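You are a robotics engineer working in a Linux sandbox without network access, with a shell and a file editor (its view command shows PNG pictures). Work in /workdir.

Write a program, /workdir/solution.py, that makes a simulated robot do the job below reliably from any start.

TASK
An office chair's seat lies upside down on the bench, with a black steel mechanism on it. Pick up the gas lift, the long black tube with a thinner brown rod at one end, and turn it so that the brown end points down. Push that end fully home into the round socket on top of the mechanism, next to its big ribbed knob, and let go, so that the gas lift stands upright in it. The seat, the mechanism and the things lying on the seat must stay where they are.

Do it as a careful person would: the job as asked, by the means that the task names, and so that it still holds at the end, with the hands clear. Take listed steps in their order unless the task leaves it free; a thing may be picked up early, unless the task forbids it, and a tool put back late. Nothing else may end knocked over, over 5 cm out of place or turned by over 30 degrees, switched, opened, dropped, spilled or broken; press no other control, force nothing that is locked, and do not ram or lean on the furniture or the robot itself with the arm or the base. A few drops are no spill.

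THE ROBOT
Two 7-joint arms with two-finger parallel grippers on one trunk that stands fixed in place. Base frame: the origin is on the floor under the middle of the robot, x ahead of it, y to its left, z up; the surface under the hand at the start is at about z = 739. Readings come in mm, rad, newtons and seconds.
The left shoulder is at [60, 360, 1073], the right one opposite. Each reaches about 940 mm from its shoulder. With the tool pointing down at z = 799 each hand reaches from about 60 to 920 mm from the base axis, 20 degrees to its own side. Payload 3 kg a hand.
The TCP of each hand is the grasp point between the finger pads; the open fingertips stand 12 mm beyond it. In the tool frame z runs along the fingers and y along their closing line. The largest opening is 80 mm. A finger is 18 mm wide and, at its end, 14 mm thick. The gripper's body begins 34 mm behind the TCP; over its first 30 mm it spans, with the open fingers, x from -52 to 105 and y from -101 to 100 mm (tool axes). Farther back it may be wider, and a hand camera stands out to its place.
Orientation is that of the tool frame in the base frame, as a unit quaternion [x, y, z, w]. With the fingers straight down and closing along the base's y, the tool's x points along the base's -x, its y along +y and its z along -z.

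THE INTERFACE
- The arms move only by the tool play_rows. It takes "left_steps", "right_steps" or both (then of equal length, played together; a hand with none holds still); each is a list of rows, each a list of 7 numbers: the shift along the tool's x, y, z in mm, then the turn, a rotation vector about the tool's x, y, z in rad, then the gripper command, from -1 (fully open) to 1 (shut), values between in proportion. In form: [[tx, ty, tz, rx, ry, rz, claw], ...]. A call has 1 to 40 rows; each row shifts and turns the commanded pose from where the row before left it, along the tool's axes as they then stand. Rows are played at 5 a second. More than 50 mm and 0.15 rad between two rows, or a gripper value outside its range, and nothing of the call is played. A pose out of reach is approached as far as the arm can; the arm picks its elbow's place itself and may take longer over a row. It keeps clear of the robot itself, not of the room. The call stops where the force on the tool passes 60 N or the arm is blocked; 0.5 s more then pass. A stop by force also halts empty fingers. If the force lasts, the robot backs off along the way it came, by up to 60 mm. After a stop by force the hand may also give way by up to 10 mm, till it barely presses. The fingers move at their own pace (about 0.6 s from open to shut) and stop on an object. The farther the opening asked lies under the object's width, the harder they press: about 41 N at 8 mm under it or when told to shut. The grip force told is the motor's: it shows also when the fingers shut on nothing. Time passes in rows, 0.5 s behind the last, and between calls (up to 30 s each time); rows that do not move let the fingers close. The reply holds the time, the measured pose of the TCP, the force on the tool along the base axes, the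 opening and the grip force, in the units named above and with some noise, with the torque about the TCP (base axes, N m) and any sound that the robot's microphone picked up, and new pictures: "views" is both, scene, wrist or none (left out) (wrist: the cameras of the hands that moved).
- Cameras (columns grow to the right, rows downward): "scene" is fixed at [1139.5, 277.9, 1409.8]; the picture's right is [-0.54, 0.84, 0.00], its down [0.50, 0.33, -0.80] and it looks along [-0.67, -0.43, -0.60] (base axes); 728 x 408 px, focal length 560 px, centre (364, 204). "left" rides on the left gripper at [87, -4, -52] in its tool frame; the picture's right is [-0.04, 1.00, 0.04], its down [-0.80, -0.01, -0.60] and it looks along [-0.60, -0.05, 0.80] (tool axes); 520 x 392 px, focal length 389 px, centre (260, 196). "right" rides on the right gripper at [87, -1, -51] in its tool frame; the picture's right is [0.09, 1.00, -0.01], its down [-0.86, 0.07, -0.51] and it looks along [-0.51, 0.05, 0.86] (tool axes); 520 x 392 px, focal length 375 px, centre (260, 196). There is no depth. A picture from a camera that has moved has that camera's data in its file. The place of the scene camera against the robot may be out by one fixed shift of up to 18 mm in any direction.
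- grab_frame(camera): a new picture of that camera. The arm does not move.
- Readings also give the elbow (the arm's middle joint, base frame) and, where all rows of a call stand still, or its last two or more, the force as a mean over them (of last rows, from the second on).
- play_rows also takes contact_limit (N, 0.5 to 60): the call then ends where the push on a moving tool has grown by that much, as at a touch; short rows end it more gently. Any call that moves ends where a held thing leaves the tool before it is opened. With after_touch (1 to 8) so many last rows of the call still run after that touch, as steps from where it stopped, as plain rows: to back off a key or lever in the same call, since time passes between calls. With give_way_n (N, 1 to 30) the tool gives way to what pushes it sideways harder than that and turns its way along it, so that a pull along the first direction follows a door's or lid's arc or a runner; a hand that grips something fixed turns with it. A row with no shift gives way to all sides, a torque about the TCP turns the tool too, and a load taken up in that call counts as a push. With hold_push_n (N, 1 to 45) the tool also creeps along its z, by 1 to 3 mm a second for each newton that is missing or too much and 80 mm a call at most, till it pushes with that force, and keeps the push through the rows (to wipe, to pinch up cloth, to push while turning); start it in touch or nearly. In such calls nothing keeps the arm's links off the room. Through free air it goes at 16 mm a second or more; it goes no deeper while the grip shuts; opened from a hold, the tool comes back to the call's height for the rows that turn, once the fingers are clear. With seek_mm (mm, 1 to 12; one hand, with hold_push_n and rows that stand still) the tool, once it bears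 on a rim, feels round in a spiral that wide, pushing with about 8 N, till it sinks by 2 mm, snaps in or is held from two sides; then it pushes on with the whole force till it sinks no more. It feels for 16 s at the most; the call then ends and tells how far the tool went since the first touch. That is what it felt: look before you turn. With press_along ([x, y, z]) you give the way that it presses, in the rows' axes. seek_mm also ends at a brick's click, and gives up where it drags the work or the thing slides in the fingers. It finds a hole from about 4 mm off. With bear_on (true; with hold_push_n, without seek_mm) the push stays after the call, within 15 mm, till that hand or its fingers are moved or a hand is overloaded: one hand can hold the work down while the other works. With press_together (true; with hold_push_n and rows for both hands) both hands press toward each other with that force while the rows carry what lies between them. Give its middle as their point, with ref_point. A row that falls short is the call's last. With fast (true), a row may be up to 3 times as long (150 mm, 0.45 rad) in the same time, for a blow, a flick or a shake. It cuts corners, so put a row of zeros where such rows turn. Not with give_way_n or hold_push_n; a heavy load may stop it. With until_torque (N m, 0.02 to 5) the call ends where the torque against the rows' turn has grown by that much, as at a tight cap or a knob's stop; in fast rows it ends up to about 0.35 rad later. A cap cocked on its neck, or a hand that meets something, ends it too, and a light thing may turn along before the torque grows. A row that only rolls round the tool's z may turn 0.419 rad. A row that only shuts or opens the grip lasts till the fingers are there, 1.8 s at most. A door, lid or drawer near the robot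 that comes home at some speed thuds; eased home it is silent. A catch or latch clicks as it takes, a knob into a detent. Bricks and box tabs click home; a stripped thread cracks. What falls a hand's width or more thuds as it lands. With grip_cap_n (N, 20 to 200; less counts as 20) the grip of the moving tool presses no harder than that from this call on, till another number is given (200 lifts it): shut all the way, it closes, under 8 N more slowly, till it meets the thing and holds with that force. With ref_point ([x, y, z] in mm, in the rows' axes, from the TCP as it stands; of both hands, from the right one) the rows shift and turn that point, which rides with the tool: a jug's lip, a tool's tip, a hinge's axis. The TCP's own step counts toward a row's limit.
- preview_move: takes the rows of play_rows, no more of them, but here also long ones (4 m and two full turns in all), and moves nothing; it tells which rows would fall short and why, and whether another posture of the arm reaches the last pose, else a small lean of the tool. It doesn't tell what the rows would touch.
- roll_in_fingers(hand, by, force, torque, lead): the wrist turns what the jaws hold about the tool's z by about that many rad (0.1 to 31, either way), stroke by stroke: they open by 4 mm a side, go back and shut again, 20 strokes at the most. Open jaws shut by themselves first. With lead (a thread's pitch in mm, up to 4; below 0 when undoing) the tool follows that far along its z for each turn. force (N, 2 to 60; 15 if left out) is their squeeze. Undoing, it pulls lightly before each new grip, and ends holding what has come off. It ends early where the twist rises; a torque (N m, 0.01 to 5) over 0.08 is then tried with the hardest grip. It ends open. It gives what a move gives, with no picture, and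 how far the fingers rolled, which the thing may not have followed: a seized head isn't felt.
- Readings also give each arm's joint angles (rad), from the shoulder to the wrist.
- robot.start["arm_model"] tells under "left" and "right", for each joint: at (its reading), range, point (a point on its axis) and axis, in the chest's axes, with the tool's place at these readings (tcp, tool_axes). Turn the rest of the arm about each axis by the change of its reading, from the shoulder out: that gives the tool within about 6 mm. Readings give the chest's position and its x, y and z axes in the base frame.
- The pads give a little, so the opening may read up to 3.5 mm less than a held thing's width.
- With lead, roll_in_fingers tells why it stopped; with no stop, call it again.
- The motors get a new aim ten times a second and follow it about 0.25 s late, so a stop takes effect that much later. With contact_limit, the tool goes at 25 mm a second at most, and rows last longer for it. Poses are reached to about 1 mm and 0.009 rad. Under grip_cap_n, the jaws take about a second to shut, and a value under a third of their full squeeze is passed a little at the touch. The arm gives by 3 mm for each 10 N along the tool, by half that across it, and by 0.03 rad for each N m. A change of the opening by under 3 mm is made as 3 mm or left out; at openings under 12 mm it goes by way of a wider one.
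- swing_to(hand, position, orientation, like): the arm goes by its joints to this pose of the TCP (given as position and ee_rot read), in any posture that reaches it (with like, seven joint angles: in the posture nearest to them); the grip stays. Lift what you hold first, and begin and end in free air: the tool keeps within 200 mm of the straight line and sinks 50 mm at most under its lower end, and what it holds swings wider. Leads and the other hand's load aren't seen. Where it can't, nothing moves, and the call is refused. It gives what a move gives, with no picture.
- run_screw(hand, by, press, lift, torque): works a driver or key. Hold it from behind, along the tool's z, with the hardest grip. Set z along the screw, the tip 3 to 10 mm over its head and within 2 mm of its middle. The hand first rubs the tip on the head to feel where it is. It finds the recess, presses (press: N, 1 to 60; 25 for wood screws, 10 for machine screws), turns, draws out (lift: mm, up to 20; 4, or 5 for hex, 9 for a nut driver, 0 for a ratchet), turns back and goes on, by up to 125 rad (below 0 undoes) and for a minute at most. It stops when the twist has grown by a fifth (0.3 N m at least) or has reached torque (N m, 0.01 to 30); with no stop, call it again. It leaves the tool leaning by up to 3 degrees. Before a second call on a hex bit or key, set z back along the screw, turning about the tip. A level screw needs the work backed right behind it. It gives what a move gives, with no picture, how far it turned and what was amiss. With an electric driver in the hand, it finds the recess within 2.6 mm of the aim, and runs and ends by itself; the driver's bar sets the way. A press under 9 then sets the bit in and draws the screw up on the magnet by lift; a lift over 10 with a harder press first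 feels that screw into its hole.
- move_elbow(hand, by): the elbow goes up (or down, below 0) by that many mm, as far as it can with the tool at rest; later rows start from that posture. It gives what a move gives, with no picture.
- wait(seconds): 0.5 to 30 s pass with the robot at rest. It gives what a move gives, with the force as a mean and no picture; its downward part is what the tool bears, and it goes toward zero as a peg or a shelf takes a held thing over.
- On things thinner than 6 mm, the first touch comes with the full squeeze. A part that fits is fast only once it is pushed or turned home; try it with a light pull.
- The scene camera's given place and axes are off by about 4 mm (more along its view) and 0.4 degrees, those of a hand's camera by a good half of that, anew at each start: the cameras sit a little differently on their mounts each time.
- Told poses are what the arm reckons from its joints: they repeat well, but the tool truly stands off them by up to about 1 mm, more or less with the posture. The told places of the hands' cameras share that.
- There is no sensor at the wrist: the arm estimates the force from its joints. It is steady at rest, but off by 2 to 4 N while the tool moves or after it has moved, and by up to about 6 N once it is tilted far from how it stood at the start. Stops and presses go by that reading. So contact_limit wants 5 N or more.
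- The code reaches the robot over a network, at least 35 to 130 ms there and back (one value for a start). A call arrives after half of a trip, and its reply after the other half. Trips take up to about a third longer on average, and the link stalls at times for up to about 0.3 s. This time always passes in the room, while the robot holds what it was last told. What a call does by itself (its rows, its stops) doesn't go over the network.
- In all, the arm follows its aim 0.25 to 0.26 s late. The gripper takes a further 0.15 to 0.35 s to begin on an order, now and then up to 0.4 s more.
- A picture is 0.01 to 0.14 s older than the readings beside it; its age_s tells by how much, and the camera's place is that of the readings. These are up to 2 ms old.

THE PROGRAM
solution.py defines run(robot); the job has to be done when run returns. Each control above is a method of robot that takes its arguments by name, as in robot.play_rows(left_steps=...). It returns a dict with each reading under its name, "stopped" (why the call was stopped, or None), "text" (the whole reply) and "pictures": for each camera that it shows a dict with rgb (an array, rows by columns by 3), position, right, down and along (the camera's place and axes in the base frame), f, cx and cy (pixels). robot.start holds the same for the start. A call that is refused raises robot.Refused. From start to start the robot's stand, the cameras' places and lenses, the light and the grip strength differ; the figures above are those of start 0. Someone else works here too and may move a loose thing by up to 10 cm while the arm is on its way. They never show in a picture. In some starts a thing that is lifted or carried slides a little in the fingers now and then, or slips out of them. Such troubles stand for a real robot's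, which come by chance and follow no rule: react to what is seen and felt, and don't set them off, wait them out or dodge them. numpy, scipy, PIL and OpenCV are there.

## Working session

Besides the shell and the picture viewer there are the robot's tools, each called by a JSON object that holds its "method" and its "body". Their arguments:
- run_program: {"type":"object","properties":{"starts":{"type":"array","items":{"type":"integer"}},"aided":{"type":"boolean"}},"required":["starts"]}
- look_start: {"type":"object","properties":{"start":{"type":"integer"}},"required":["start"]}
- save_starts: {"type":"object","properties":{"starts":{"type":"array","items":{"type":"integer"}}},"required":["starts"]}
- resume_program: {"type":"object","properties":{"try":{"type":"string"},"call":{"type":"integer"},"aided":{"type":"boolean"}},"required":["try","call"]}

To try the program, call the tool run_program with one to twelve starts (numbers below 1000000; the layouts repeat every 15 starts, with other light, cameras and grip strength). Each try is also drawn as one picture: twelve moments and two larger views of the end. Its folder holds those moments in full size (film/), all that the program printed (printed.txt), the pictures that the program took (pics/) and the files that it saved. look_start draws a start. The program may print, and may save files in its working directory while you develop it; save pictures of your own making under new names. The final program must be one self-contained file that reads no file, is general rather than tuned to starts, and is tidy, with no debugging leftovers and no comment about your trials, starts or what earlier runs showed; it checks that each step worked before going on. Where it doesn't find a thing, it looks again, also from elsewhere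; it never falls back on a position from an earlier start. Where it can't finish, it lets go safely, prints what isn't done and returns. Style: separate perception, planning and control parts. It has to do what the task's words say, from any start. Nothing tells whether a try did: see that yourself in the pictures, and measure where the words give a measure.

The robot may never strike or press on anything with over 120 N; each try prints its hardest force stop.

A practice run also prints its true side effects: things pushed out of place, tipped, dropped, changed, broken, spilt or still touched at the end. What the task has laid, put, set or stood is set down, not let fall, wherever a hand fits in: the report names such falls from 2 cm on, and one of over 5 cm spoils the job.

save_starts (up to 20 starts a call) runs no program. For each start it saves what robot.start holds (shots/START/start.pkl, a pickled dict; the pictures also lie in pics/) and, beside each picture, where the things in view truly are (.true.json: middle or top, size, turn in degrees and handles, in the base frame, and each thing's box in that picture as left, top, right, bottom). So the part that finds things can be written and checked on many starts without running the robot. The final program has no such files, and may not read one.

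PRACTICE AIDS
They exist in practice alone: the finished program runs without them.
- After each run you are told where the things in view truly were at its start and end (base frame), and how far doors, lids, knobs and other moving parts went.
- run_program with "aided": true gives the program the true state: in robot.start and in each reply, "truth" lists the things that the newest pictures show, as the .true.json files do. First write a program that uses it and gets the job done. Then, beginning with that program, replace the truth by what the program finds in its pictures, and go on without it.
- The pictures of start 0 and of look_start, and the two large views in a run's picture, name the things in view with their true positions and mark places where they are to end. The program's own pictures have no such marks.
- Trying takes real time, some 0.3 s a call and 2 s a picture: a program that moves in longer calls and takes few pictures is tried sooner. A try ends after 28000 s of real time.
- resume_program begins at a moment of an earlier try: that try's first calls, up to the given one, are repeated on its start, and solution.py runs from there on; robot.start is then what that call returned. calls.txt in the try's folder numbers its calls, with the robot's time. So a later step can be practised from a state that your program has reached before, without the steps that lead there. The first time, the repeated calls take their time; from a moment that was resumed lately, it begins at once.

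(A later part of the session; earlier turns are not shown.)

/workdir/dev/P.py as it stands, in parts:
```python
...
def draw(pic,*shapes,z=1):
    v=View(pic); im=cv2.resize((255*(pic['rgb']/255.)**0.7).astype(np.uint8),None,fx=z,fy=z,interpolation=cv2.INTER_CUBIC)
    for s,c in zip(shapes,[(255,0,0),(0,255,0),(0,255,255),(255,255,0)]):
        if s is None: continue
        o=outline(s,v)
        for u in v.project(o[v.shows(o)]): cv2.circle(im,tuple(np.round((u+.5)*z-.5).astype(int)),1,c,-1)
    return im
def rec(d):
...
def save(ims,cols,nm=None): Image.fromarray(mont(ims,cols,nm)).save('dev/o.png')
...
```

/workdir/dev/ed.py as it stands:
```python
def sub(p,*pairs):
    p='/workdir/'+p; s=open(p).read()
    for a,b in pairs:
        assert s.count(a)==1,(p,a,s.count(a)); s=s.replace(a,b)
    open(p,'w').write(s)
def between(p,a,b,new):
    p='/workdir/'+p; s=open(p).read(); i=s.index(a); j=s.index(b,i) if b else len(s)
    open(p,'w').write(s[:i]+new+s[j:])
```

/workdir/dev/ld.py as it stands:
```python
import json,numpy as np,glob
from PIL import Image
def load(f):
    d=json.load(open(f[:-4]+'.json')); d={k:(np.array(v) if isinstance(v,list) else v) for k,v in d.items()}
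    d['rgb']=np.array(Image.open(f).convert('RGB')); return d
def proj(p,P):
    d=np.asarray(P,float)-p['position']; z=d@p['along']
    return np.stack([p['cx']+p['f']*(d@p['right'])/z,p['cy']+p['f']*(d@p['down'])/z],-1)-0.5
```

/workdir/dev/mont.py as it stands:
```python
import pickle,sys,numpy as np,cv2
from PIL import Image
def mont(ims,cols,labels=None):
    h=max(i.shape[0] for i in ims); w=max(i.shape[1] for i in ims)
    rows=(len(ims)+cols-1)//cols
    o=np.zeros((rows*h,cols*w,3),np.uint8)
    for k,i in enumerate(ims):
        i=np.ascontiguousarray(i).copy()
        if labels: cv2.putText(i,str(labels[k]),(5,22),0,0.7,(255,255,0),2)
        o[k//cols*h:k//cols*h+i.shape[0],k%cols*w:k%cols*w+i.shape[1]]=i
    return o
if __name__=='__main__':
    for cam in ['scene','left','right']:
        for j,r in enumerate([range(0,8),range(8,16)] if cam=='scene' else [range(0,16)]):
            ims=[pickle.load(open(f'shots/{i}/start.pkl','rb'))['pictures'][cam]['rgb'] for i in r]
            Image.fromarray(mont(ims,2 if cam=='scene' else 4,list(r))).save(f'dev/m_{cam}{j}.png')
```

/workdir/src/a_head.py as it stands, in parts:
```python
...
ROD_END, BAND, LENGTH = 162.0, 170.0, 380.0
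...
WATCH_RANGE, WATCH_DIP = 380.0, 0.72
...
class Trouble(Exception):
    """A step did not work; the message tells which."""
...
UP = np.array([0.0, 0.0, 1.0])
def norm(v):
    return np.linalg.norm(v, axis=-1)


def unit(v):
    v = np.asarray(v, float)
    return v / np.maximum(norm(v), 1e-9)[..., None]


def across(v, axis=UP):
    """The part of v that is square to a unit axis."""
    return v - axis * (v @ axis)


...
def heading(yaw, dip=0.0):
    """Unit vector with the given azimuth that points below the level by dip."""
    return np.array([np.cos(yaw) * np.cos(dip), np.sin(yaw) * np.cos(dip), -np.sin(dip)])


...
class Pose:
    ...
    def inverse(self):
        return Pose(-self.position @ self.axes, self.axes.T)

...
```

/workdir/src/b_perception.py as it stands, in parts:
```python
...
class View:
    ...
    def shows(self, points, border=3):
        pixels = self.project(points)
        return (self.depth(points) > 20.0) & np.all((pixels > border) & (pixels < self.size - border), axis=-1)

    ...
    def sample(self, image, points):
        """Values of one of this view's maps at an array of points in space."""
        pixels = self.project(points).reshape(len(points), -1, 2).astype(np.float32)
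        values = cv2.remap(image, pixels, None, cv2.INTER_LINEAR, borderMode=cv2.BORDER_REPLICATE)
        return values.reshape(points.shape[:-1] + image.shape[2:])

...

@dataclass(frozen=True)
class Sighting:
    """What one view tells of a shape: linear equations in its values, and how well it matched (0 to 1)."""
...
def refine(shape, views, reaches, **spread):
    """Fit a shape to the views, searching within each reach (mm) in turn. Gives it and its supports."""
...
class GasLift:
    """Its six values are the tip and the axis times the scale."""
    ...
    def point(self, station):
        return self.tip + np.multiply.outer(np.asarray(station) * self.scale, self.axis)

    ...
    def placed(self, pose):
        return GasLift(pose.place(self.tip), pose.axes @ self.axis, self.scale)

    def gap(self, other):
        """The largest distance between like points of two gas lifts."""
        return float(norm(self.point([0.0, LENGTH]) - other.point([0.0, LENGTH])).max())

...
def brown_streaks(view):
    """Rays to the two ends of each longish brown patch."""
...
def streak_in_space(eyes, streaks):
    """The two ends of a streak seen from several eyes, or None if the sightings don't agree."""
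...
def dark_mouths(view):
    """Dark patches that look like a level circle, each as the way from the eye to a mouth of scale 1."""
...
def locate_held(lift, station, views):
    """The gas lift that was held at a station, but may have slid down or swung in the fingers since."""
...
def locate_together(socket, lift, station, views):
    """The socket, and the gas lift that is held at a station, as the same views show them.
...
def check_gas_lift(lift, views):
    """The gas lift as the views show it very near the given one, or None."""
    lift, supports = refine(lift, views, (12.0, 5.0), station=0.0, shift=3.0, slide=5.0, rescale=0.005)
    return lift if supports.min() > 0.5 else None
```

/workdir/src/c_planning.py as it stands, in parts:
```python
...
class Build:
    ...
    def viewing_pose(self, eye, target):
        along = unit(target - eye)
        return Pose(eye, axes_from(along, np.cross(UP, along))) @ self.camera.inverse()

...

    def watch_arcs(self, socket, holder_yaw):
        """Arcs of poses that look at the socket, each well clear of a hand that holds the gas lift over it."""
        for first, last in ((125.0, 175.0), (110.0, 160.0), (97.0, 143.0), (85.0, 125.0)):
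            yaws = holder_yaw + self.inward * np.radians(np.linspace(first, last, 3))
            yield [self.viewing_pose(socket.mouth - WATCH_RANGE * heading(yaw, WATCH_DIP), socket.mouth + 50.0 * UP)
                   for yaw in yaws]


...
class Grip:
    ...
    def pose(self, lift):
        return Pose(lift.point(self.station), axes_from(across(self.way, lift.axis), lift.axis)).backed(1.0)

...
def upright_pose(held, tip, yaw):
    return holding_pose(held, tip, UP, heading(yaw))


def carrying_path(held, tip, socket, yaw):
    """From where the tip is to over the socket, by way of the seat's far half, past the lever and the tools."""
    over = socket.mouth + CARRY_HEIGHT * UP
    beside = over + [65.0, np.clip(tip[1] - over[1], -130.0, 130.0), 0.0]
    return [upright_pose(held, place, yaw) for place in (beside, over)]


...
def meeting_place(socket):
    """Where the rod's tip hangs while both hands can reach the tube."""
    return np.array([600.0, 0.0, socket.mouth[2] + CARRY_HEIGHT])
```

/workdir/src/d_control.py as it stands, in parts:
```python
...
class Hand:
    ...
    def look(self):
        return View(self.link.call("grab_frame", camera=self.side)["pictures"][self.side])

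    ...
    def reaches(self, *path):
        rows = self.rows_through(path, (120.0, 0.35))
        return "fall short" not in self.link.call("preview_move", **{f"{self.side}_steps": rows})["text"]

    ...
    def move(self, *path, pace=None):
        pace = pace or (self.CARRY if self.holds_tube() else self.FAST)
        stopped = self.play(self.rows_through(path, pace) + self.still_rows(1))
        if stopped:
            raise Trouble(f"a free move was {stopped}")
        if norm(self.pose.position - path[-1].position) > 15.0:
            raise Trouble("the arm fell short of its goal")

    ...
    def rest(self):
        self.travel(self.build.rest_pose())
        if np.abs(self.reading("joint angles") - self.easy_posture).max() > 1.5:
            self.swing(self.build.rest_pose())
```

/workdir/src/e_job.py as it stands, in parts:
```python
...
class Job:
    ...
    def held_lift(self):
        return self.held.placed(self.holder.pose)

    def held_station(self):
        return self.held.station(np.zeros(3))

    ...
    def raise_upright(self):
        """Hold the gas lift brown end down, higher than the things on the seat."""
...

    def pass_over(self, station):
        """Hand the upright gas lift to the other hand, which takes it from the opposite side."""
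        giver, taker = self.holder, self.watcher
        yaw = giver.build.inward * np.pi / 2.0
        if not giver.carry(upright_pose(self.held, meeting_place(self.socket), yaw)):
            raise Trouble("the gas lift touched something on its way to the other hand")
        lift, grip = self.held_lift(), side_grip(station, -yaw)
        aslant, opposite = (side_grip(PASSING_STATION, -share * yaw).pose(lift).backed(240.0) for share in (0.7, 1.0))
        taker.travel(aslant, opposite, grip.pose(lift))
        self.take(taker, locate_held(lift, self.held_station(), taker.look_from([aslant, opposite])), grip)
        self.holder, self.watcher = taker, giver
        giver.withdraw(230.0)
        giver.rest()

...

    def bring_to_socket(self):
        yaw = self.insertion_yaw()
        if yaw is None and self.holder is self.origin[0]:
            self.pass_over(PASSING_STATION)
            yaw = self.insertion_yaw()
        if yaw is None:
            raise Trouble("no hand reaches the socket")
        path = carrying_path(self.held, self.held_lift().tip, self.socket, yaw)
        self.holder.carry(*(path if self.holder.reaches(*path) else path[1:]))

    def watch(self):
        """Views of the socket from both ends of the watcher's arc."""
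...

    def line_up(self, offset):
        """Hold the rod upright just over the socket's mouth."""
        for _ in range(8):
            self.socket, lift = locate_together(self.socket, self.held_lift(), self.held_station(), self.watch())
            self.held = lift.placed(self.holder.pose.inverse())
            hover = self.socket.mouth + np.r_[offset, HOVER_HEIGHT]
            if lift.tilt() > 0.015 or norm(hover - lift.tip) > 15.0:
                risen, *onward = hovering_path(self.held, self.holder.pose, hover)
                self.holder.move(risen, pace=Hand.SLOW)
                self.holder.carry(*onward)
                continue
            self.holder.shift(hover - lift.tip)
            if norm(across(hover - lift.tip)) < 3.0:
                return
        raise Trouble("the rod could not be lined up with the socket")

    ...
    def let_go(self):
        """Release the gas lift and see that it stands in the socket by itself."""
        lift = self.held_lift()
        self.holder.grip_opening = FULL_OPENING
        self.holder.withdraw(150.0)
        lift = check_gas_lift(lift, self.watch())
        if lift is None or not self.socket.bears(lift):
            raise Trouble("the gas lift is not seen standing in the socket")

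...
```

```bash
cd /workdir && python - <<'EOF'
import sys; sys.path.insert(0,'dev')
from ed import *
between('src/b_perception.py','def find_gas_lift(views):','def dark_mouths(view):','''def colour_match(lift, views):
    """How much browner the views are along a gas lift's rod than along its tube."""
    rod, tube = lift.point(np.linspace((10.0, BAND + 20.0), (ROD_END - 10.0, LENGTH - 20.0), 12).T)
    return sum(sign * np.mean(view.sample(view.brown, part) * view.shows(part))
               for view in views for part, sign in ((rod, 1.0), (tube, -1.0)))


def find_gas_lift(views):
    """The gas lift in any pose, from at least two views of it; None if they don't show it."""
    guesses = []
    for (first, streaks_a), (second, streaks_b) in combinations([(v, brown_streaks(v)) for v in views], 2):
        if norm(first.eye - second.eye) < 60.0:
            continue
        for a, b, order in product(streaks_a, streaks_b, (1, -1)):
            ends = streak_in_space([first.eye, second.eye], [a, b[::order]])
            if ends and 60.0 < norm(ends[1] - ends[0]) < 230.0:
                guesses += [GasLift(tip, unit(other - tip)) for tip, other in (ends, ends[::-1])]

    tried, best, best_score = [], None, 0.0
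    for guess in sorted(guesses, key=lambda lift: -colour_match(lift, views)):
        if len(tried) < 16 and all(guess.gap(other) > 40.0 for other in tried):
            tried.append(guess)
            lift, supports = refine(guess, views, (20.0, 12.0, 8.0))
            score = np.sum(supports ** 4)
            if np.sum(supports > 0.62) > 1 and 0.85 < lift.scale < 1.17 and score > best_score:
                best, best_score = lift, score
    return best


''')
EOF
sed -n '/^6[2-9] /,/^8[0-9] t/p' runs/032_start101/log.txt | sed 's/  */ /g' | cut -c1-210 | head -24; echo; sed -n '/^6[4-9] /,/^9[0] /p' runs/032_start100/log.txt | sed -e 's/ q \[[^]]*\]//' -e 's/  */ /g' | cut -c1-150 | head -30
```

```text
63 t 72.1 pass_over<bring_to_socket play_ r [ 430.4 -359.4 1252.9] F [0. 0.7 0.6] w 63.5 q [-0.12 -0.58 0.09 2.16 0.05 1.56 -0.05] 
66 t 77.3 bring_to_socket play_ l {'contact_limit': 8.0} [ 692.9 55. 1101.1] F [ 1.4 -1.9 -10.6] w 45.4 q [0.14 0.35 0.09 1.91 1.85 1.19 0.83] stopped in row 12 (left hand): the force on the tool changed by as 
67 t 79.1 bring_to_socket play_ l [ 692.4 55. 1142.1] F [ 2.2 -0.7 -10.1] w 45.4 q [0.14 0.29 0.1 1.9 1.83 1.18 0.9 ] 
68 preview watch<line_up right hand would fall short: row 5, 6, 7, 8, 9 (row 5: the arm would meet the other arm; short by 14.0 mm and 0.017 rad; no clear posture reaches the last pose from here)
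69 preview watch<line_up right hand would fall short: row 6, 7, 8, 9, 10 (row 6: the arm would meet the other arm; short by 16.0 mm and 0.017 rad; another posture of the arm reaches the last pose)
70 preview watch<line_up right hand would fall short: row 6, 7, 8, 9, 10 (row 6: the arm would meet the other arm; short by 71.0 mm and 0.07 rad; another posture of the arm reaches the last pose)
71 preview watch<line_up right hand would fall short: row 5, 6, 7, 8 (row 5: the arm would meet the other arm; short by 34.0 mm and 0.017 rad; no clear posture reaches the last pose from here)
!! TROUBLE the free hand can't get a view of the socket
72 t 80.9 clear_empty_hands wait r [ 430.7 -359.4 1252.8] F [-0.6 0.1 1.4] w 63.5 q [-0.12 -0.58 0.09 2.16 0.05 1.56 -0.05] 
74 t 81.9 clear_empty_hands play_ r [ 430.5 -360.3 1252.5] F [-0.6 0.1 1.4] w 63.5 q [-0.12 -0.58 0.08 2.16 0.05 1.56 -0.05] 
77 t 95.4 bring_to_socket play_ l {'contact_limit': 8.0} [ 776.8 269. 1108. ] F [ 0.5 -2.6 -11.6] w 45.4 q [-0.07 0.37 -0.01 1.86 1.92 1.15 0.84] 
78 preview watch<line_up right hand would fall short: row 7, 8, 9 (row 7: the arm is stretched; short by 29.0 mm and 0.157 rad; no clear posture reaches the last pose from here)
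79 preview watch<line_up right hand would fall short: row 8, 9 (row 8: the arm is stretched; short by 21.0 mm and 0.105 rad; no clear posture reaches the last pose from here)
80 preview watch<line_up right hand would fall short: row 9 (row 9: the arm is stretched; short by 6.0 mm and 0.035 rad; no clear posture reaches the last pose from here; it does with the tool turned by [0.017,
82 t 99.3 watch<line_up play_ r [ 616. 182.1 1017.3] F [-0.5 1. 0.6] w 63.5 q [ 0.43 0.66 0.46 1.42 -0.45 0.83 0.44] 

65 preview bring_to_socket left hand would fall short: row 3 (row 3: the arm is stretched; short by 21.0 mm and 0.035 rad; another posture of the arm 
66 t 89.4 bring_to_socket play_ l {'contact_limit': 8.0} [ 760.5 61.7 1089.9] F [ -1.7 2. -10.3] w 45.0 stopped in row 19 (left hand): the force on th
67 t 91.2 bring_to_socket play_ l [ 760.9 61.7 1130.7] F [ -1.5 3.7 -12. ] w 45.0 
68 preview watch<line_up right hand would fall short: row 8, 9 (row 8: the arm is stretched; short by 19.0 mm and 0.105 rad; no clear posture reaches 
69 preview watch<line_up right hand would fall short: row 9 (row 9: the arm is stretched; short by 11.0 mm and 0.052 rad; no clear posture reaches the
71 t 95.1 watch<line_up play_ r [ 701. 46. 1010.2] F [-6.6 -8.6 -1.2] w 64.2 
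72 look right #16
73 t 97.3 watch<line_up play_ r [ 802.7 -59.1 1008.5] F [-0.3 -0.7 0.2] w 64.2 
74 look right #17
 >> find_gas_lift None
!! TROUBLE the gas lift is not to be seen in the hand
75 t 99.4 clear_empty_hands wait r [ 802.7 -58.9 1008.7] F [-0.5 -0.8 0.2] w 64.2 
77 t 102.8 clear_empty_hands play_ r [ 430.2 -360.7 1251.3] F [-2.1 -0.4 -1.7] w 64.2 
79 preview bring_to_socket left hand would fall short: row 2 (row 2: the arm is stretched; short by 9.0 mm and 0.0 rad; another posture of the arm rea
80 t 109.0 bring_to_socket play_ l {'contact_limit': 8.0} [ 875.6 114.3 1091.6] F [ -0.9 4.4 -11.8] w 45.0 
81 preview watch<line_up right hand would fall short: row 7, 8, 9 (row 7: the arm is stretched; short by 13.0 mm and 0.07 rad; no clear posture reache
82 preview watch<line_up right hand would fall short: row 8, 9 (row 8: the arm is stretched; short by 6.0 mm and 0.035 rad; no clear posture reaches t
84 t 113.6 watch<line_up play_ r [ 718.8 13.1 1009.3] F [ 1.4 -1.3 -1.5] w 64.2 
85 look right #18
86 t 116.6 watch<line_up play_ r [ 835.8 -68.1 1009.6] F [-1.2 -0.3 -3. ] w 64.2 
87 look right #19
 >> locate_held lift [876.26 108.05 851.22] ax [-0.43 1.56 57.28] k 0.919
 >> locate_together sock [874.24 113.82 773.6 ] k 0.868 | lift [876.26 108.05 851.22] ax [-0.43 1.56 57.28] k 0.919
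88 t 118.1 line_up<lower_into_socket play_ l [ 875.9 114.1 1091.3] F [ -0.8 5.6 -11.8] w 45.0 
89 t 120.9 line_up<lower_into_socket play_ l {'contact_limit': 8.0} [ 874.9 113.5 1042.1] F [ -1.4 3.1 -12.1] w 45.0 
90 look right #20
```

```bash
cd /workdir && cat > dev/g3.py <<'EOF'
import sys; sys.path.insert(0,'dev')
from P import *
R=[r for r in rec(sys.argv[1]) if r[0]=='locate_held']
ims=[]
for k in map(int,sys.argv[2].split(',')):
    n,(lift,station,views),res=R[k]
    print('station',station,lift)
    for slide in np.arange(0.0, LENGTH - station + 25.0, 50.0):
        l,s=refine(GasLift(lift.point(-slide), lift.axis, lift.scale), views, (25.0, 10.0, 4.0), station=station+slide, shift=3., rescale=0.005)
        print(slide,l.tip,l.axis*57.3,s)
    ims+=[draw(v.pic,lift,res) for v in views]
save(ims,2)
EOF
python dev/g3.py runs/032_start100 1,2
```

```text
station 257.7196312939757 GasLift(tip=array([758.24,  83.05, 894.58]), axis=array([ 0.01, -0.09,  1.  ]), scale=0.92)
0.0 [759.54  83.16 890.77] [ 0.2  -4.55 57.12] [0.89 0.51]
50.0 [759.54  83.32 890.2 ] [ 0.19 -4.65 57.11] [0.88 0.51]
100.0 [757.23  91.21 802.94] [ 0.62 -5.08 57.07] [0.25 0.26]
station 257.7196312939757 GasLift(tip=array([875.67, 114.75, 854.5 ]), axis=array([-0., -0.,  1.]), scale=0.92)
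0.0 [877.22 109.23 850.53] [-0.49  1.48 57.28] [0.91 0.9 ]
50.0 [877.59 110.01 849.7 ] [-0.55  1.11 57.29] [0.91 0.9 ]
100.0 [877.3  107.56 787.04] [-0.32  1.33 57.28] [0.49 0.5 ]Traceback (most recent call last):
  File "/workdir/dev/g3.py", line 11, in <module>
    ims+=[draw(v.pic,lift,res) for v in views]
          ~~~~^^^^^^^^^^^^^^^^
  File "/workdir/dev/P.py", line 24, in draw
    o=outline(s,v)
  File "/workdir/dev/P.py", line 17, in outline
    e=across(v.eye-s.tip,s.axis); near=unit(e); side=np.cross(s.axis,near); st=np.arange(0,381,10.); r=s.radius(st); w=r/np.sqrt(1-(r/max(norm(e),40))**2)
                   ^^^^^
AttributeError: 'list' object has no attribute 'tip'
```

View /workdir/dev/o.png

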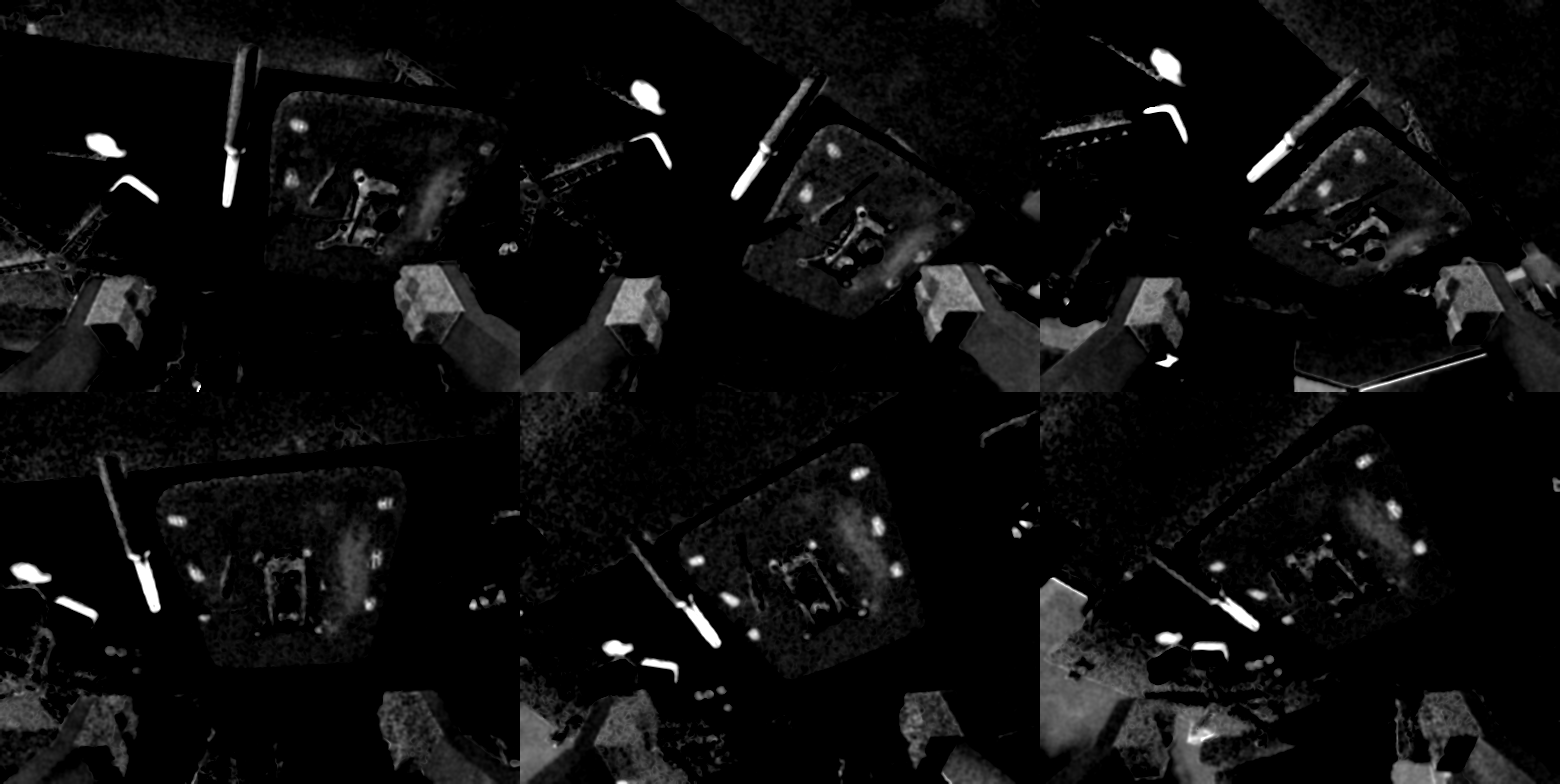

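```bash
cd /workdir && grep -c colour_match src/b_perception.py && python - <<'EOF'
import sys; sys.path.insert(0,'dev')
from ed import *
between('src/c_planning.py','    def watch_arcs(','@dataclass(frozen=True)\nclass Grip','''    def watch_arcs(self, place, holder_yaw):
        """Arcs of poses that look at a place, each well clear of a hand that holds the gas lift over it."""
        for first, last in ((125.0, 175.0), (110.0, 160.0), (97.0, 143.0), (85.0, 125.0)):
            yaws = holder_yaw + self.inward * np.radians(np.linspace(first, last, 3))
            yield [self.viewing_pose(place - WATCH_RANGE * heading(yaw, WATCH_DIP), place + 50.0 * UP) for yaw in yaws]


''')
sub('src/e_job.py',
('''    def pass_over(self, station):
''','''    def watch(self, place):
        """Views of a place from both ends of the watcher's arc."""
        if self.watch_arc is None:
            arcs = self.watcher.build.watch_arcs(place, self.holder.yaw)
            self.watch_arc = next((arc for arc in arcs if self.watcher.reaches(*arc)), None)
            if self.watch_arc is None:
                raise Trouble("the free hand can't get a view of the rod")
            self.watcher.move(self.watch_arc[0])
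        first = self.watcher.look()
        self.watcher.move(*self.watch_arc[1:])
        self.watch_arc.reverse()
        return [first, self.watcher.look()]

    def check_hold(self):
        """See how the gas lift sits in the fingers now, and take the watcher out of the way again."""
        lift = self.held_lift()
        views = self.watch(across(lift.tip) + self.socket.mouth[2] * UP)
        self.held = locate_held(lift, self.held_station(), views).placed(self.holder.pose.inverse())
        self.watch_arc = None
        self.watcher.rest()

    def carry(self, plan):
        """Carry the gas lift along the path that plan gives. If the load changes, it may have slid: look and replan."""
        for _ in range(5):
            if self.holder.carry(*plan()):
                return
            self.check_hold()
            self.raise_upright()
        raise Trouble("the gas lift keeps touching something on its way")

    def pass_over(self, station):
'''),
('''        if not giver.carry(upright_pose(self.held, meeting_place(self.socket), yaw)):
            raise Trouble("the gas lift touched something on its way to the other hand")
''','''        self.carry(lambda: [upright_pose(self.held, meeting_place(self.socket), yaw)])
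'''),
('self.held_station(), self.watch())','self.held_station(), views)'),
('''            self.socket, lift = locate_together(''','''            views = self.watch(self.socket.mouth)
            self.socket, lift = locate_together('''),
('check_gas_lift(lift, self.watch())','check_gas_lift(lift, self.watch(self.socket.mouth))'),
('''    def bring_to_socket(self):
''','''    def way_to_socket(self, yaw):
        path = carrying_path(self.held, self.held_lift().tip, self.socket, yaw)
        return path if self.holder.reaches(*path) else path[-1:]

    def bring_to_socket(self):
'''))
between('src/e_job.py','''        path = carrying_path(self.held, self.held_lift().tip, self.socket, yaw)
        self.holder.carry''','    def line_up(','''        self.carry(lambda: self.way_to_socket(yaw))

''')
EOF
cat dev/slip.py; ./mk.sh dev/wrap.py
```

```text
2

# dev: loosen the fingers for a moment in the middle of the first guarded carry
_play=Hand.play; _once=[1]
def _p(self,rows,**o):
    if _once and 'contact_limit' in o and len(rows)>25 and self.holds_tube():
        _once.pop(); rows=[list(r) for r in rows]; i=int(len(rows)*SLIP_AT)
        for r in rows[i:i+1]: r[6]=1-2*(float(self.reading('grip_width'))+4)/80
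    return _play(self,rows,**o)
Hand.play=_p
SLIP_AT=0.58
1211 solution.py
```

{"method": "run_program", "body": {"starts": [100,101,107,108,109,110,111,112]}}

```text
start 100: the program ran to its end; ended at 193 s after 139 calls; force stops 0; side effects: none; picture: runs/033_start100/film.png
truly, at the start (base frame, mm): tilt housing middle [835.0, 120.0, 733.0], turned to -0.0 degrees (shut 0.0, open 10.0); gas lift outer tube middle [628.0, -151.0, 658.0], slid to -0.0 (shut 0.0, open 92.0); tilt tension knob middle [795.0, 124.0, 782.0], turned to 0.0 degrees (shut 0.0, open 720.0); machine screw middle [744.0, 82.0, 714.0], turned -96.0 degrees; gas lift middle [794.0, -171.0, 658.0], turned -97.0 degrees; seat height lever middle [853.0, -75.0, 746.0], turned to -0.0 degrees (shut 0.0, open 9.0); long cross-head screwdriver middle [730.0, 30.0, 716.0], turned -20.0 degrees; machine screw middle [838.0, 197.0, 709.0], turned 74.0 degrees
truly, at the end (base frame, mm): tilt housing middle [835.0, 120.0, 733.0], turned to -0.0 degrees (shut 0.0, open 10.0); gas lift outer tube middle [875.0, 116.0, 996.0], slid to -0.0 (shut 0.0, open 92.0); gas lift middle [875.0, 116.0, 828.0], turned -66.0 degrees; tilt tension knob middle [795.0, 124.0, 782.0], turned to 0.0 degrees (shut 0.0, open 720.0); seat height lever middle [852.0, -75.0, 746.0], turned to -0.0 degrees (shut 0.0, open 9.0); machine screw middle [838.0, 197.0, 709.0], turned 74.0 degrees; chair tilt mechanism middle [853.0, 118.0, 723.0], turned -96.0 degrees; long cross-head screwdriver middle [727.0, 36.0, 716.0], turned -25.0 degrees; machine screw middle [744.0, 82.0, 714.0], turned -96.0 degrees; chair seat middle [848.0, 118.0, 675.0], turned -96.0 degrees
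truly, parts that move: tilt housing turns from 0 (shut) to 10 (open) degrees: -0 at the start, -0 to -0 on the way, -0 at the end; gas lift outer tube slides from 0 (shut) to 92 (open) mm: -0 at the start, -0 to -0 on the way, -0 at the end; tilt tension knob turns from 0 (shut) to 720 (open) degrees: 0 at the start, 0 to 0 on the way, 0 at the end; seat height lever turns from 0 (shut) to 9 (open) degrees: -0 at the start, -0 to -0 on the way, -0 at the end
Setback: the gas lift slipped out of the fingers.
Done: the gas lift stands in the socket, pushed home.

start 101: the program ran to its end; ended at 423 s after 360 calls; force stops 0; side effects: none; picture: runs/033_start101/film.png
truly, at the start (base frame, mm): tilt housing middle [743.0, 261.0, 740.0], turned to -0.0 degrees (shut 0.0, open 10.0); tilt tension knob middle [702.0, 257.0, 789.0], turned to 0.0 degrees (shut 0.0, open 720.0); gas lift outer tube middle [582.0, -75.0, 665.0], slid to -0.0 (shut 0.0, open 93.0); seat height lever middle [800.0, 73.0, 753.0], turned to -0.0 degrees (shut 0.0, open 9.0); gas lift middle [749.0, -47.0, 665.0], turned -80.0 degrees; machine screw middle [729.0, 338.0, 716.0], turned 86.0 degrees; machine screw middle [661.0, 205.0, 721.0], turned -84.0 degrees; long cross-head screwdriver middle [657.0, 151.0, 723.0], turned -8.0 degrees; chair tilt mechanism middle [761.0, 263.0, 729.0], turned -84.0 degrees
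truly, at the end (base frame, mm): tilt housing middle [744.0, 261.0, 740.0], turned to -0.0 degrees (shut 0.0, open 10.0); gas lift outer tube middle [784.0, 265.0, 1005.0], slid to -0.0 (shut 0.0, open 93.0); gas lift middle [784.0, 265.0, 836.0], turned 42.0 degrees; tilt tension knob middle [703.0, 257.0, 789.0], turned to 0.0 degrees (shut 0.0, open 720.0); seat height lever middle [800.0, 73.0, 753.0], turned to -0.0 degrees (shut 0.0, open 9.0); machine screw middle [729.0, 338.0, 716.0], turned 86.0 degrees; long cross-head screwdriver middle [656.0, 151.0, 723.0], turned -8.0 degrees; chair tilt mechanism middle [762.0, 263.0, 729.0], turned -84.0 degrees; machine screw middle [661.0, 205.0, 721.0], turned -84.0 degrees; chair seat middle [756.0, 262.0, 682.0], turned -84.0 degrees
truly, parts that move: tilt housing turns from 0 (shut) to 10 (open) degrees: -0 at the start, -0 to -0 on the way, -0 at the end; tilt tension knob turns from 0 (shut) to 720 (open) degrees: 0 at the start, 0 to 0 on the way, 0 at the end; gas lift outer tube slides from 0 (shut) to 93 (open) mm: -0 at the start, -0 to -0 on the way, -0 at the end; seat height lever turns from 0 (shut) to 9 (open) degrees: -0 at the start, -0 to -0 on the way, -0 at the end
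Setback: the gas lift slipped out of the fingers.
Setback: the fingers met something on their way round the tube.
Setback: the gas lift is no longer where it was seen.
Setback: the gas lift is no longer where it was seen.
Setback: the fingers met something on their way round the tube.
Setback: the gas lift is no longer where it was seen.
Setback: the arm fell short of its goal.
Done: the gas lift stands in the socket, pushed home.

start 107: the program ran to its end; ended at 146 s after 108 calls; force stops 0; side effects: none; picture: runs/033_start107/film.png
truly, at the start (base frame, mm): tilt housing middle [757.0, 146.0, 758.0], turned to -0.0 degrees (shut 0.0, open 10.0); tilt tension knob middle [716.0, 147.0, 808.0], turned to 0.0 degrees (shut 0.0, open 720.0); gas lift outer tube middle [566.0, -151.0, 683.0], slid to -0.0 (shut 0.0, open 93.0); machine screw middle [669.0, 100.0, 739.0], turned -91.0 degrees; machine screw middle [753.0, 225.0, 734.0], turned 79.0 degrees; seat height lever middle [791.0, -49.0, 772.0], turned to -0.0 degrees (shut 0.0, open 9.0); long cross-head screwdriver middle [658.0, 46.0, 741.0], turned -15.0 degrees; gas lift middle [735.0, -163.0, 683.0], turned -94.0 degrees; chair tilt mechanism middle [776.0, 146.0, 748.0], turned -91.0 degrees; chair seat middle [771.0, 145.0, 700.0], turned -91.0 degrees
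truly, at the end (base frame, mm): tilt housing middle [757.0, 145.0, 758.0], turned to -0.0 degrees (shut 0.0, open 10.0); gas lift outer tube middle [798.0, 144.0, 1025.0], slid to -0.0 (shut 0.0, open 93.0); gas lift middle [798.0, 144.0, 855.0], turned -177.0 degrees; seat height lever middle [790.0, -51.0, 772.0], turned to -0.0 degrees (shut 0.0, open 9.0); tilt tension knob middle [716.0, 146.0, 808.0], turned to 0.0 degrees (shut 0.0, open 720.0); machine screw middle [753.0, 225.0, 734.0], turned 79.0 degrees; long cross-head screwdriver middle [658.0, 46.0, 741.0], turned -15.0 degrees; chair tilt mechanism middle [776.0, 144.0, 748.0], turned -91.0 degrees; machine screw middle [669.0, 100.0, 739.0], turned -91.0 degrees; chair seat middle [771.0, 145.0, 700.0], turned -91.0 degrees; left-hand loop armrest middle [864.0, 606.0, 713.0], turned 111.0 degrees
truly, parts that move: tilt housing turns from 0 (shut) to 10 (open) degrees: -0 at the start, -0 to -0 on the way, -0 at the end; tilt tension knob turns from 0 (shut) to 720 (open) degrees: 0 at the start, 0 to 0 on the way, 0 at the end; gas lift outer tube slides from 0 (shut) to 93 (open) mm: -0 at the start, -0 to -0 on the way, -0 at the end; seat height lever turns from 0 (shut) to 9 (open) degrees: -0 at the start, -0 to -0 on the way, -0 at the end
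Setback: the gas lift slipped out of the fingers.
Done: the gas lift stands in the socket, pushed home.

start 108: the program ran to its end; ended at 92 s after 64 calls; force stops 0; side effects: none; picture: runs/033_start108/film.png
truly, at the start (base frame, mm): tilt housing middle [730.0, 104.0, 867.0], turned to -0.0 degrees (shut 0.0, open 10.0); gas lift outer tube middle [759.0, -257.0, 1045.0], slid to -0.0 (shut 0.0, open 107.0); tilt tension knob middle [683.0, 108.0, 924.0], turned to 0.0 degrees (shut 0.0, open 720.0); seat height lever middle [751.0, -123.0, 883.0], turned to -0.0 degrees (shut 0.0, open 9.0); lid middle [749.0, -433.0, 979.0], turned 3.0 degrees; gas lift middle [759.0, -257.0, 850.0], turned -95.0 degrees; machine screw middle [624.0, 59.0, 845.0], turned -96.0 degrees; machine screw middle [733.0, 194.0, 839.0], turned 74.0 degrees; long cross-head screwdriver middle [607.0, -1.0, 847.0], turned -20.0 degrees; chair tilt mechanism middle [751.0, 101.0, 855.0], turned -96.0 degrees; oil can middle [550.0, -406.0, 853.0], turned 104.0 degrees; water bottle middle [749.0, -433.0, 868.0], turned 3.0 degrees; chair seat middle [745.0, 101.0, 800.0], turned -96.0 degrees
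truly, at the end (base frame, mm): tilt housing middle [726.0, 103.0, 867.0], turned to -0.0 degrees (shut 0.0, open 10.0); gas lift outer tube middle [773.0, 98.0, 1173.0], slid to -0.0 (shut 0.0, open 107.0); gas lift middle [773.0, 98.0, 978.0], turned -66.0 degrees; tilt tension knob middle [679.0, 108.0, 924.0], turned to 0.0 degrees (shut 0.0, open 720.0); machine screw middle [733.0, 194.0, 839.0], turned 74.0 degrees; seat height lever middle [747.0, -124.0, 883.0], turned to -0.0 degrees (shut 0.0, open 9.0); chair tilt mechanism middle [748.0, 101.0, 855.0], turned -96.0 degrees; long cross-head screwdriver middle [607.0, -1.0, 847.0], turned -20.0 degrees; chair seat middle [745.0, 101.0, 800.0], turned -96.0 degrees; lid middle [749.0, -433.0, 979.0], turned 3.0 degrees
truly, parts that move: tilt housing turns from 0 (shut) to 10 (open) degrees: -0 at the start, -0 to -0 on the way, -0 at the end; gas lift outer tube slides from 0 (shut) to 107 (open) mm: -0 at the start, -0 to -0 on the way, -0 at the end; tilt tension knob turns from 0 (shut) to 720 (open) degrees: 0 at the start, 0 to 0 on the way, 0 at the end; seat height lever turns from 0 (shut) to 9 (open) degrees: -0 at the start, -0 to -0 on the way, -0 at the end
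Done: the gas lift stands in the socket, pushed home.

start 109: the program ran to its end; ended at 133 s after 93 calls; force stops 0; side effects: none; picture: runs/033_start109/film.png
truly, at the start (base frame, mm): tilt housing middle [752.0, 185.0, 854.0], turned to -0.0 degrees (shut 0.0, open 10.0); tilt tension knob middle [705.0, 181.0, 911.0], turned to 0.0 degrees (shut 0.0, open 720.0); machine screw middle [656.0, 122.0, 832.0], turned -85.0 degrees; long cross-head screwdriver middle [650.0, 60.0, 834.0], turned -10.0 degrees; gas lift outer tube middle [861.0, -168.0, 1031.0], slid to -0.0 (shut 0.0, open 107.0); kitchen roll middle [697.0, -344.0, 864.0], turned 166.0 degrees; machine screw middle [738.0, 274.0, 826.0], turned 84.0 degrees; seat height lever middle [812.0, -34.0, 869.0], turned to -0.0 degrees (shut 0.0, open 9.0); chair tilt mechanism middle [773.0, 187.0, 842.0], turned -85.0 degrees; chair seat middle [767.0, 185.0, 787.0], turned -85.0 degrees; gas lift middle [861.0, -168.0, 837.0], turned -89.0 degrees
truly, at the end (base frame, mm): tilt housing middle [750.0, 184.0, 854.0], turned to -0.0 degrees (shut 0.0, open 10.0); gas lift outer tube middle [797.0, 188.0, 1159.0], slid to -0.0 (shut 0.0, open 107.0); gas lift middle [797.0, 188.0, 965.0], turned -27.0 degrees; tilt tension knob middle [703.0, 181.0, 911.0], turned to 0.0 degrees (shut 0.0, open 720.0); seat height lever middle [811.0, -35.0, 869.0], turned to -0.0 degrees (shut 0.0, open 9.0); long cross-head screwdriver middle [650.0, 60.0, 834.0], turned -10.0 degrees; machine screw middle [656.0, 122.0, 832.0], turned -85.0 degrees; chair tilt mechanism middle [772.0, 186.0, 842.0], turned -85.0 degrees; chair seat middle [767.0, 185.0, 787.0], turned -85.0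 degrees
truly, parts that move: tilt housing turns from 0 (shut) to 10 (open) degrees: -0 at the start, -0 to -0 on the way, -0 at the end; tilt tension knob turns from 0 (shut) to 720 (open) degrees: 0 at the start, 0 to 0 on the way, 0 at the end; gas lift outer tube slides from 0 (shut) to 107 (open) mm: -0 at the start, -0 to -0 on the way, -0 at the end; seat height lever turns from 0 (shut) to 9 (open) degrees: -0 at the start, -0 to -0 on the way, -0 at the end
Done: the gas lift stands in the socket, pushed home.

start 110: the program ran to its end; ended at 96 s after 62 calls; force stops 0; side effects: none; picture: runs/033_start110/film.png
truly, at the start (base frame, mm): tilt housing middle [692.0, 95.0, 868.0], turned to -0.0 degrees (shut 0.0, open 10.0); gas lift outer tube middle [731.0, -269.0, 1045.0], slid to -0.0 (shut 0.0, open 107.0); tilt tension knob middle [645.0, 101.0, 925.0], turned to 0.0 degrees (shut 0.0, open 720.0); machine screw middle [586.0, 53.0, 846.0], turned -97.0 degrees; machine screw middle [697.0, 185.0, 840.0], turned 73.0 degrees; gas lift middle [731.0, -269.0, 851.0], turned -92.0 degrees; seat height lever middle [708.0, -130.0, 884.0], turned to -0.0 degrees (shut 0.0, open 9.0); chair tilt mechanism middle [713.0, 93.0, 856.0], turned -97.0 degrees; long cross-head screwdriver middle [568.0, -6.0, 849.0], turned -21.0 degrees; chair seat middle [707.0, 93.0, 801.0], turned -97.0 degrees; sponge middle [636.0, -516.0, 772.0]; kitchen roll middle [401.0, -639.0, 878.0], turned -10.0 degrees
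truly, at the end (base frame, mm): tilt housing middle [691.0, 95.0, 868.0], turned to -0.0 degrees (shut 0.0, open 10.0); gas lift outer tube middle [738.0, 89.0, 1172.0], slid to -0.0 (shut 0.0, open 107.0); gas lift middle [738.0, 89.0, 979.0], turned -65.0 degrees; tilt tension knob middle [645.0, 101.0, 925.0], turned to 0.0 degrees (shut 0.0, open 720.0); machine screw middle [697.0, 185.0, 840.0], turned 73.0 degrees; seat height lever middle [707.0, -131.0, 884.0], turned to -0.0 degrees (shut 0.0, open 9.0); chair tilt mechanism middle [712.0, 92.0, 856.0], turned -97.0 degrees; long cross-head screwdriver middle [568.0, -6.0, 849.0], turned -21.0 degrees; chair seat middle [707.0, 93.0, 801.0], turned -97.0 degrees; machine screw middle [586.0, 53.0, 846.0], turned -97.0 degrees
truly, parts that move: tilt housing turns from 0 (shut) to 10 (open) degrees: -0 at the start, -0 to -0 on the way, -0 at the end; gas lift outer tube slides from 0 (shut) to 107 (open) mm: -0 at the start, -0 to -0 on the way, -0 at the end; tilt tension knob turns from 0 (shut) to 720 (open) degrees: 0 at the start, 0 to 0 on the way, 0 at the end; seat height lever turns from 0 (shut) to 9 (open) degrees: -0 at the start, -0 to -0 on the way, -0 at the end
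Done: the gas lift stands in the socket, pushed home.

start 111: the program ran to its end; ended at 148 s after 111 calls; force stops 0; side effects: none; picture: runs/033_start111/film.png
truly, at the start (base frame, mm): tilt housing middle [740.0, 120.0, 751.0], turned to -0.0 degrees (shut 0.0, open 10.0); tilt tension knob middle [699.0, 122.0, 801.0], turned to 0.0 degrees (shut 0.0, open 720.0); seat height lever middle [767.0, -77.0, 765.0], turned to -0.0 degrees (shut 0.0, open 9.0); machine screw middle [650.0, 76.0, 732.0], turned -93.0 degrees; machine screw middle [739.0, 199.0, 727.0], turned 77.0 degrees; gas lift outer tube middle [539.0, -181.0, 676.0], slid to -0.0 (shut 0.0, open 94.0); long cross-head screwdriver middle [637.0, 23.0, 735.0], turned -17.0 degrees; gas lift middle [708.0, -194.0, 676.0], turned -94.0 degrees; chair tilt mechanism middle [759.0, 119.0, 741.0], turned -93.0 degrees; chair seat middle [753.0, 118.0, 693.0], turned -93.0 degrees; sponge middle [753.0, -375.0, 668.0]
truly, at the end (base frame, mm): tilt housing middle [741.0, 120.0, 751.0], turned to -0.0 degrees (shut 0.0, open 10.0); gas lift outer tube middle [782.0, 118.0, 1019.0], slid to -0.0 (shut 0.0, open 94.0); gas lift middle [782.0, 118.0, 848.0], turned -123.0 degrees; seat height lever middle [768.0, -76.0, 765.0], turned to -0.0 degrees (shut 0.0, open 9.0); tilt tension knob middle [700.0, 122.0, 801.0], turned to 0.0 degrees (shut 0.0, open 720.0); long cross-head screwdriver middle [637.0, 23.0, 734.0], turned -17.0 degrees; machine screw middle [650.0, 76.0, 732.0], turned -93.0 degrees; chair tilt mechanism middle [760.0, 119.0, 741.0], turned -93.0 degrees; chair seat middle [753.0, 118.0, 693.0], turned -93.0 degrees; machine screw middle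 [739.0, 199.0, 727.0], turned 77.0 degrees; sponge middle [753.0, -375.0, 668.0]; left-hand loop armrest middle [862.0, 576.0, 706.0], turned 109.0 degrees
truly, parts that move: tilt housing turns from 0 (shut) to 10 (open) degrees: -0 at the start, -0 to -0 on the way, -0 at the end; tilt tension knob turns from 0 (shut) to 720 (open) degrees: 0 at the start, 0 to 0 on the way, 0 at the end; seat height lever turns from 0 (shut) to 9 (open) degrees: -0 at the start, -0 to -0 on the way, -0 at the end; gas lift outer tube slides from 0 (shut) to 94 (open) mm: -0 at the start, -0 to -0 on the way, -0 at the end
Setback: the gas lift slipped out of the fingers.
Done: the gas lift stands in the socket, pushed home.

start 112: the program ran to its end; ended at 635 s after 717 calls; force stops 0; side effects: gas lift on the floor; picture: runs/033_start112/film.png
truly, at the start (base frame, mm): tilt housing middle [705.0, 189.0, 809.0], turned to -0.0 degrees (shut 0.0, open 10.0); tilt tension knob middle [661.0, 187.0, 863.0], turned to 0.0 degrees (shut 0.0, open 720.0); machine screw middle [696.0, 272.0, 783.0], turned 82.0 degrees; machine screw middle [613.0, 134.0, 789.0], turned -88.0 degrees; chair tilt mechanism middle [725.0, 189.0, 798.0], turned -88.0 degrees; seat height lever middle [752.0, -18.0, 824.0], turned to -0.0 degrees (shut 0.0, open 9.0); chair seat middle [719.0, 189.0, 747.0], turned -88.0 degrees; long cross-head screwdriver middle [605.0, 76.0, 791.0], turned -12.0 degrees; gas lift middle [697.0, -142.0, 729.0], turned -88.0 degrees; gas lift outer tube middle [516.0, -149.0, 729.0], slid to -0.0 (shut 0.0, open 100.0)
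truly, at the end (base frame, mm): tilt housing middle [705.0, 189.0, 809.0], turned to -0.0 degrees (shut 0.0, open 10.0)
truly, parts that move: tilt housing turns from 0 (shut) to 10 (open) degrees: -0 at the start, -0 to -0 on the way, -0 at the end; tilt tension knob turns from 0 (shut) to 720 (open) degrees: 0 at the start, 0 to 0 on the way, 0 at the end; seat height lever turns from 0 (shut) to 9 (open) degrees: -0 at the start, -0 to -0 on the way, -0 at the end; gas lift outer tube slides from 0 (shut) to 100 (open) mm: -0 at the start, -0 to -0 on the way, -0 at the end
Setback: the gas lift slipped out of the fingers.
Setback: the gas lift and the socket were not both found.
Setback: the gas lift and the socket were not both found.
Setback: the gas lift and the socket were not both found.
Setback: the gas lift and the socket were not both found.
Setback: the gas lift and the socket were not both found.
Setback: the gas lift and the socket were not both found.
Setback: the gas lift and the socket were not both found.
Setback: the gas lift and the socket were not both found.
Setback: the gas lift and the socket were not both found.
Setback: the gas lift and the socket were not both found.
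Setback: the gas lift and the socket were not both found.
Not done: the gas lift is not home in the socket.
```

```bash
cd /workdir && sed -n '/^2[0-9] /,/^4[2] /p' runs/033_start112/log.txt | sed -e 's/ q \[[^]]*\]//' -e 's/  */ /g' | cut -c1-230 | head -32
```

```text
20 look left #7
 >> find_gas_lift lift [ 788.52 -135.86 728.98] ax [-57.26 -2.16 -0.01] k 1.020
 >> find_socket sock [747.34 192.7 856.35] k 0.867
22 t 21.2 choose_grip<pick play_ l [ 429.8 359.8 1253.8] F [-0.4 -1.4 -0.3] w 80.1 
24 t 24.1 pick play_ r [ 588.1 -184. 956.5] F [-1.1 -0.3 1.1] w 80.1 
25 t 25.6 take<pick play_ r [ 588.1 -184.1 956.5] F [-1. -0.4 0.8] w 68.0 
26 t 26.6 take<pick play_ r [ 588.5 -182.9 947.6] F [0.7 0.8 3. ] w 68.0 
27 look right #8
 >> follow_gas_lift lift [ 789.29 -135.95 729.16] ax [-57.25 -2.28 -0.04] k 1.020
28 t 28.2 take<pick play_ r [ 588. -167.1 857. ] F [0.6 0.2 1.2] w 68.0 
29 look right #9
 >> follow_gas_lift lift [ 789.99 -135.99 728.84] ax [-57.26 -2.19 0.01] k 1.018
30 t 29.7 take<pick play_ r [ 589.4 -155.6 794.5] F [-0.3 0.3 1.5] w 68.0 
31 look right #10
 >> follow_gas_lift lift [ 790.71 -135.95 729.09] ax [-57.26 -2.23 -0.03] k 1.017
32 t 33.2 take<pick play_ r {'contact_limit': 8.0} [ 589. -143.9 729.4] F [ 0.5 -0.6 0.6] w 68.0 
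33 t 34.9 take<pick play_ r [ 588.5 -144.3 729.2] F [-2.2 -3. 1.4] w 48.7 
34 t 36.7 raise_upright play_ r [ 590.6 -164. 764. ] F [ 0.2 -0.6 -8.6] w 48.7 
35 t 38.9 raise_upright play_ r [ 589.9 -164.3 936.9] F [-0.5 -0.2 -7.6] w 48.7 
37 t 42.8 raise_upright play_ r [ 590.6 -164.6 1073.4] F [-0.1 -0.3 0.8] w 24.1 thud stopped in row 16 (right hand): the held thing left the tool; the commanded pose is now the measured one 
!! TROUBLE the gas lift slipped out of the fingers
38 t 44.4 clear_empty_hands wait r [ 590.7 -164.5 1073.3] F [ 0.3 -0.4 0.5] w 0.0 thud, thud 
40 t 45.5 clear_empty_hands play_ l [ 430.3 360. 1253.6] F [-0.3 -1.9 1.1] w 80.1 
41 t 47.4 clear_empty_hands play_ r [ 590.7 -164.4 1073.3] F [ 0.3 -0.4 0.5] w 67.8 
42 t 49.6 clear_empty_hands play_ r [ 589.5 -221.2 1093.4] F [-1.1 2. 0.1] w 67.8 
```

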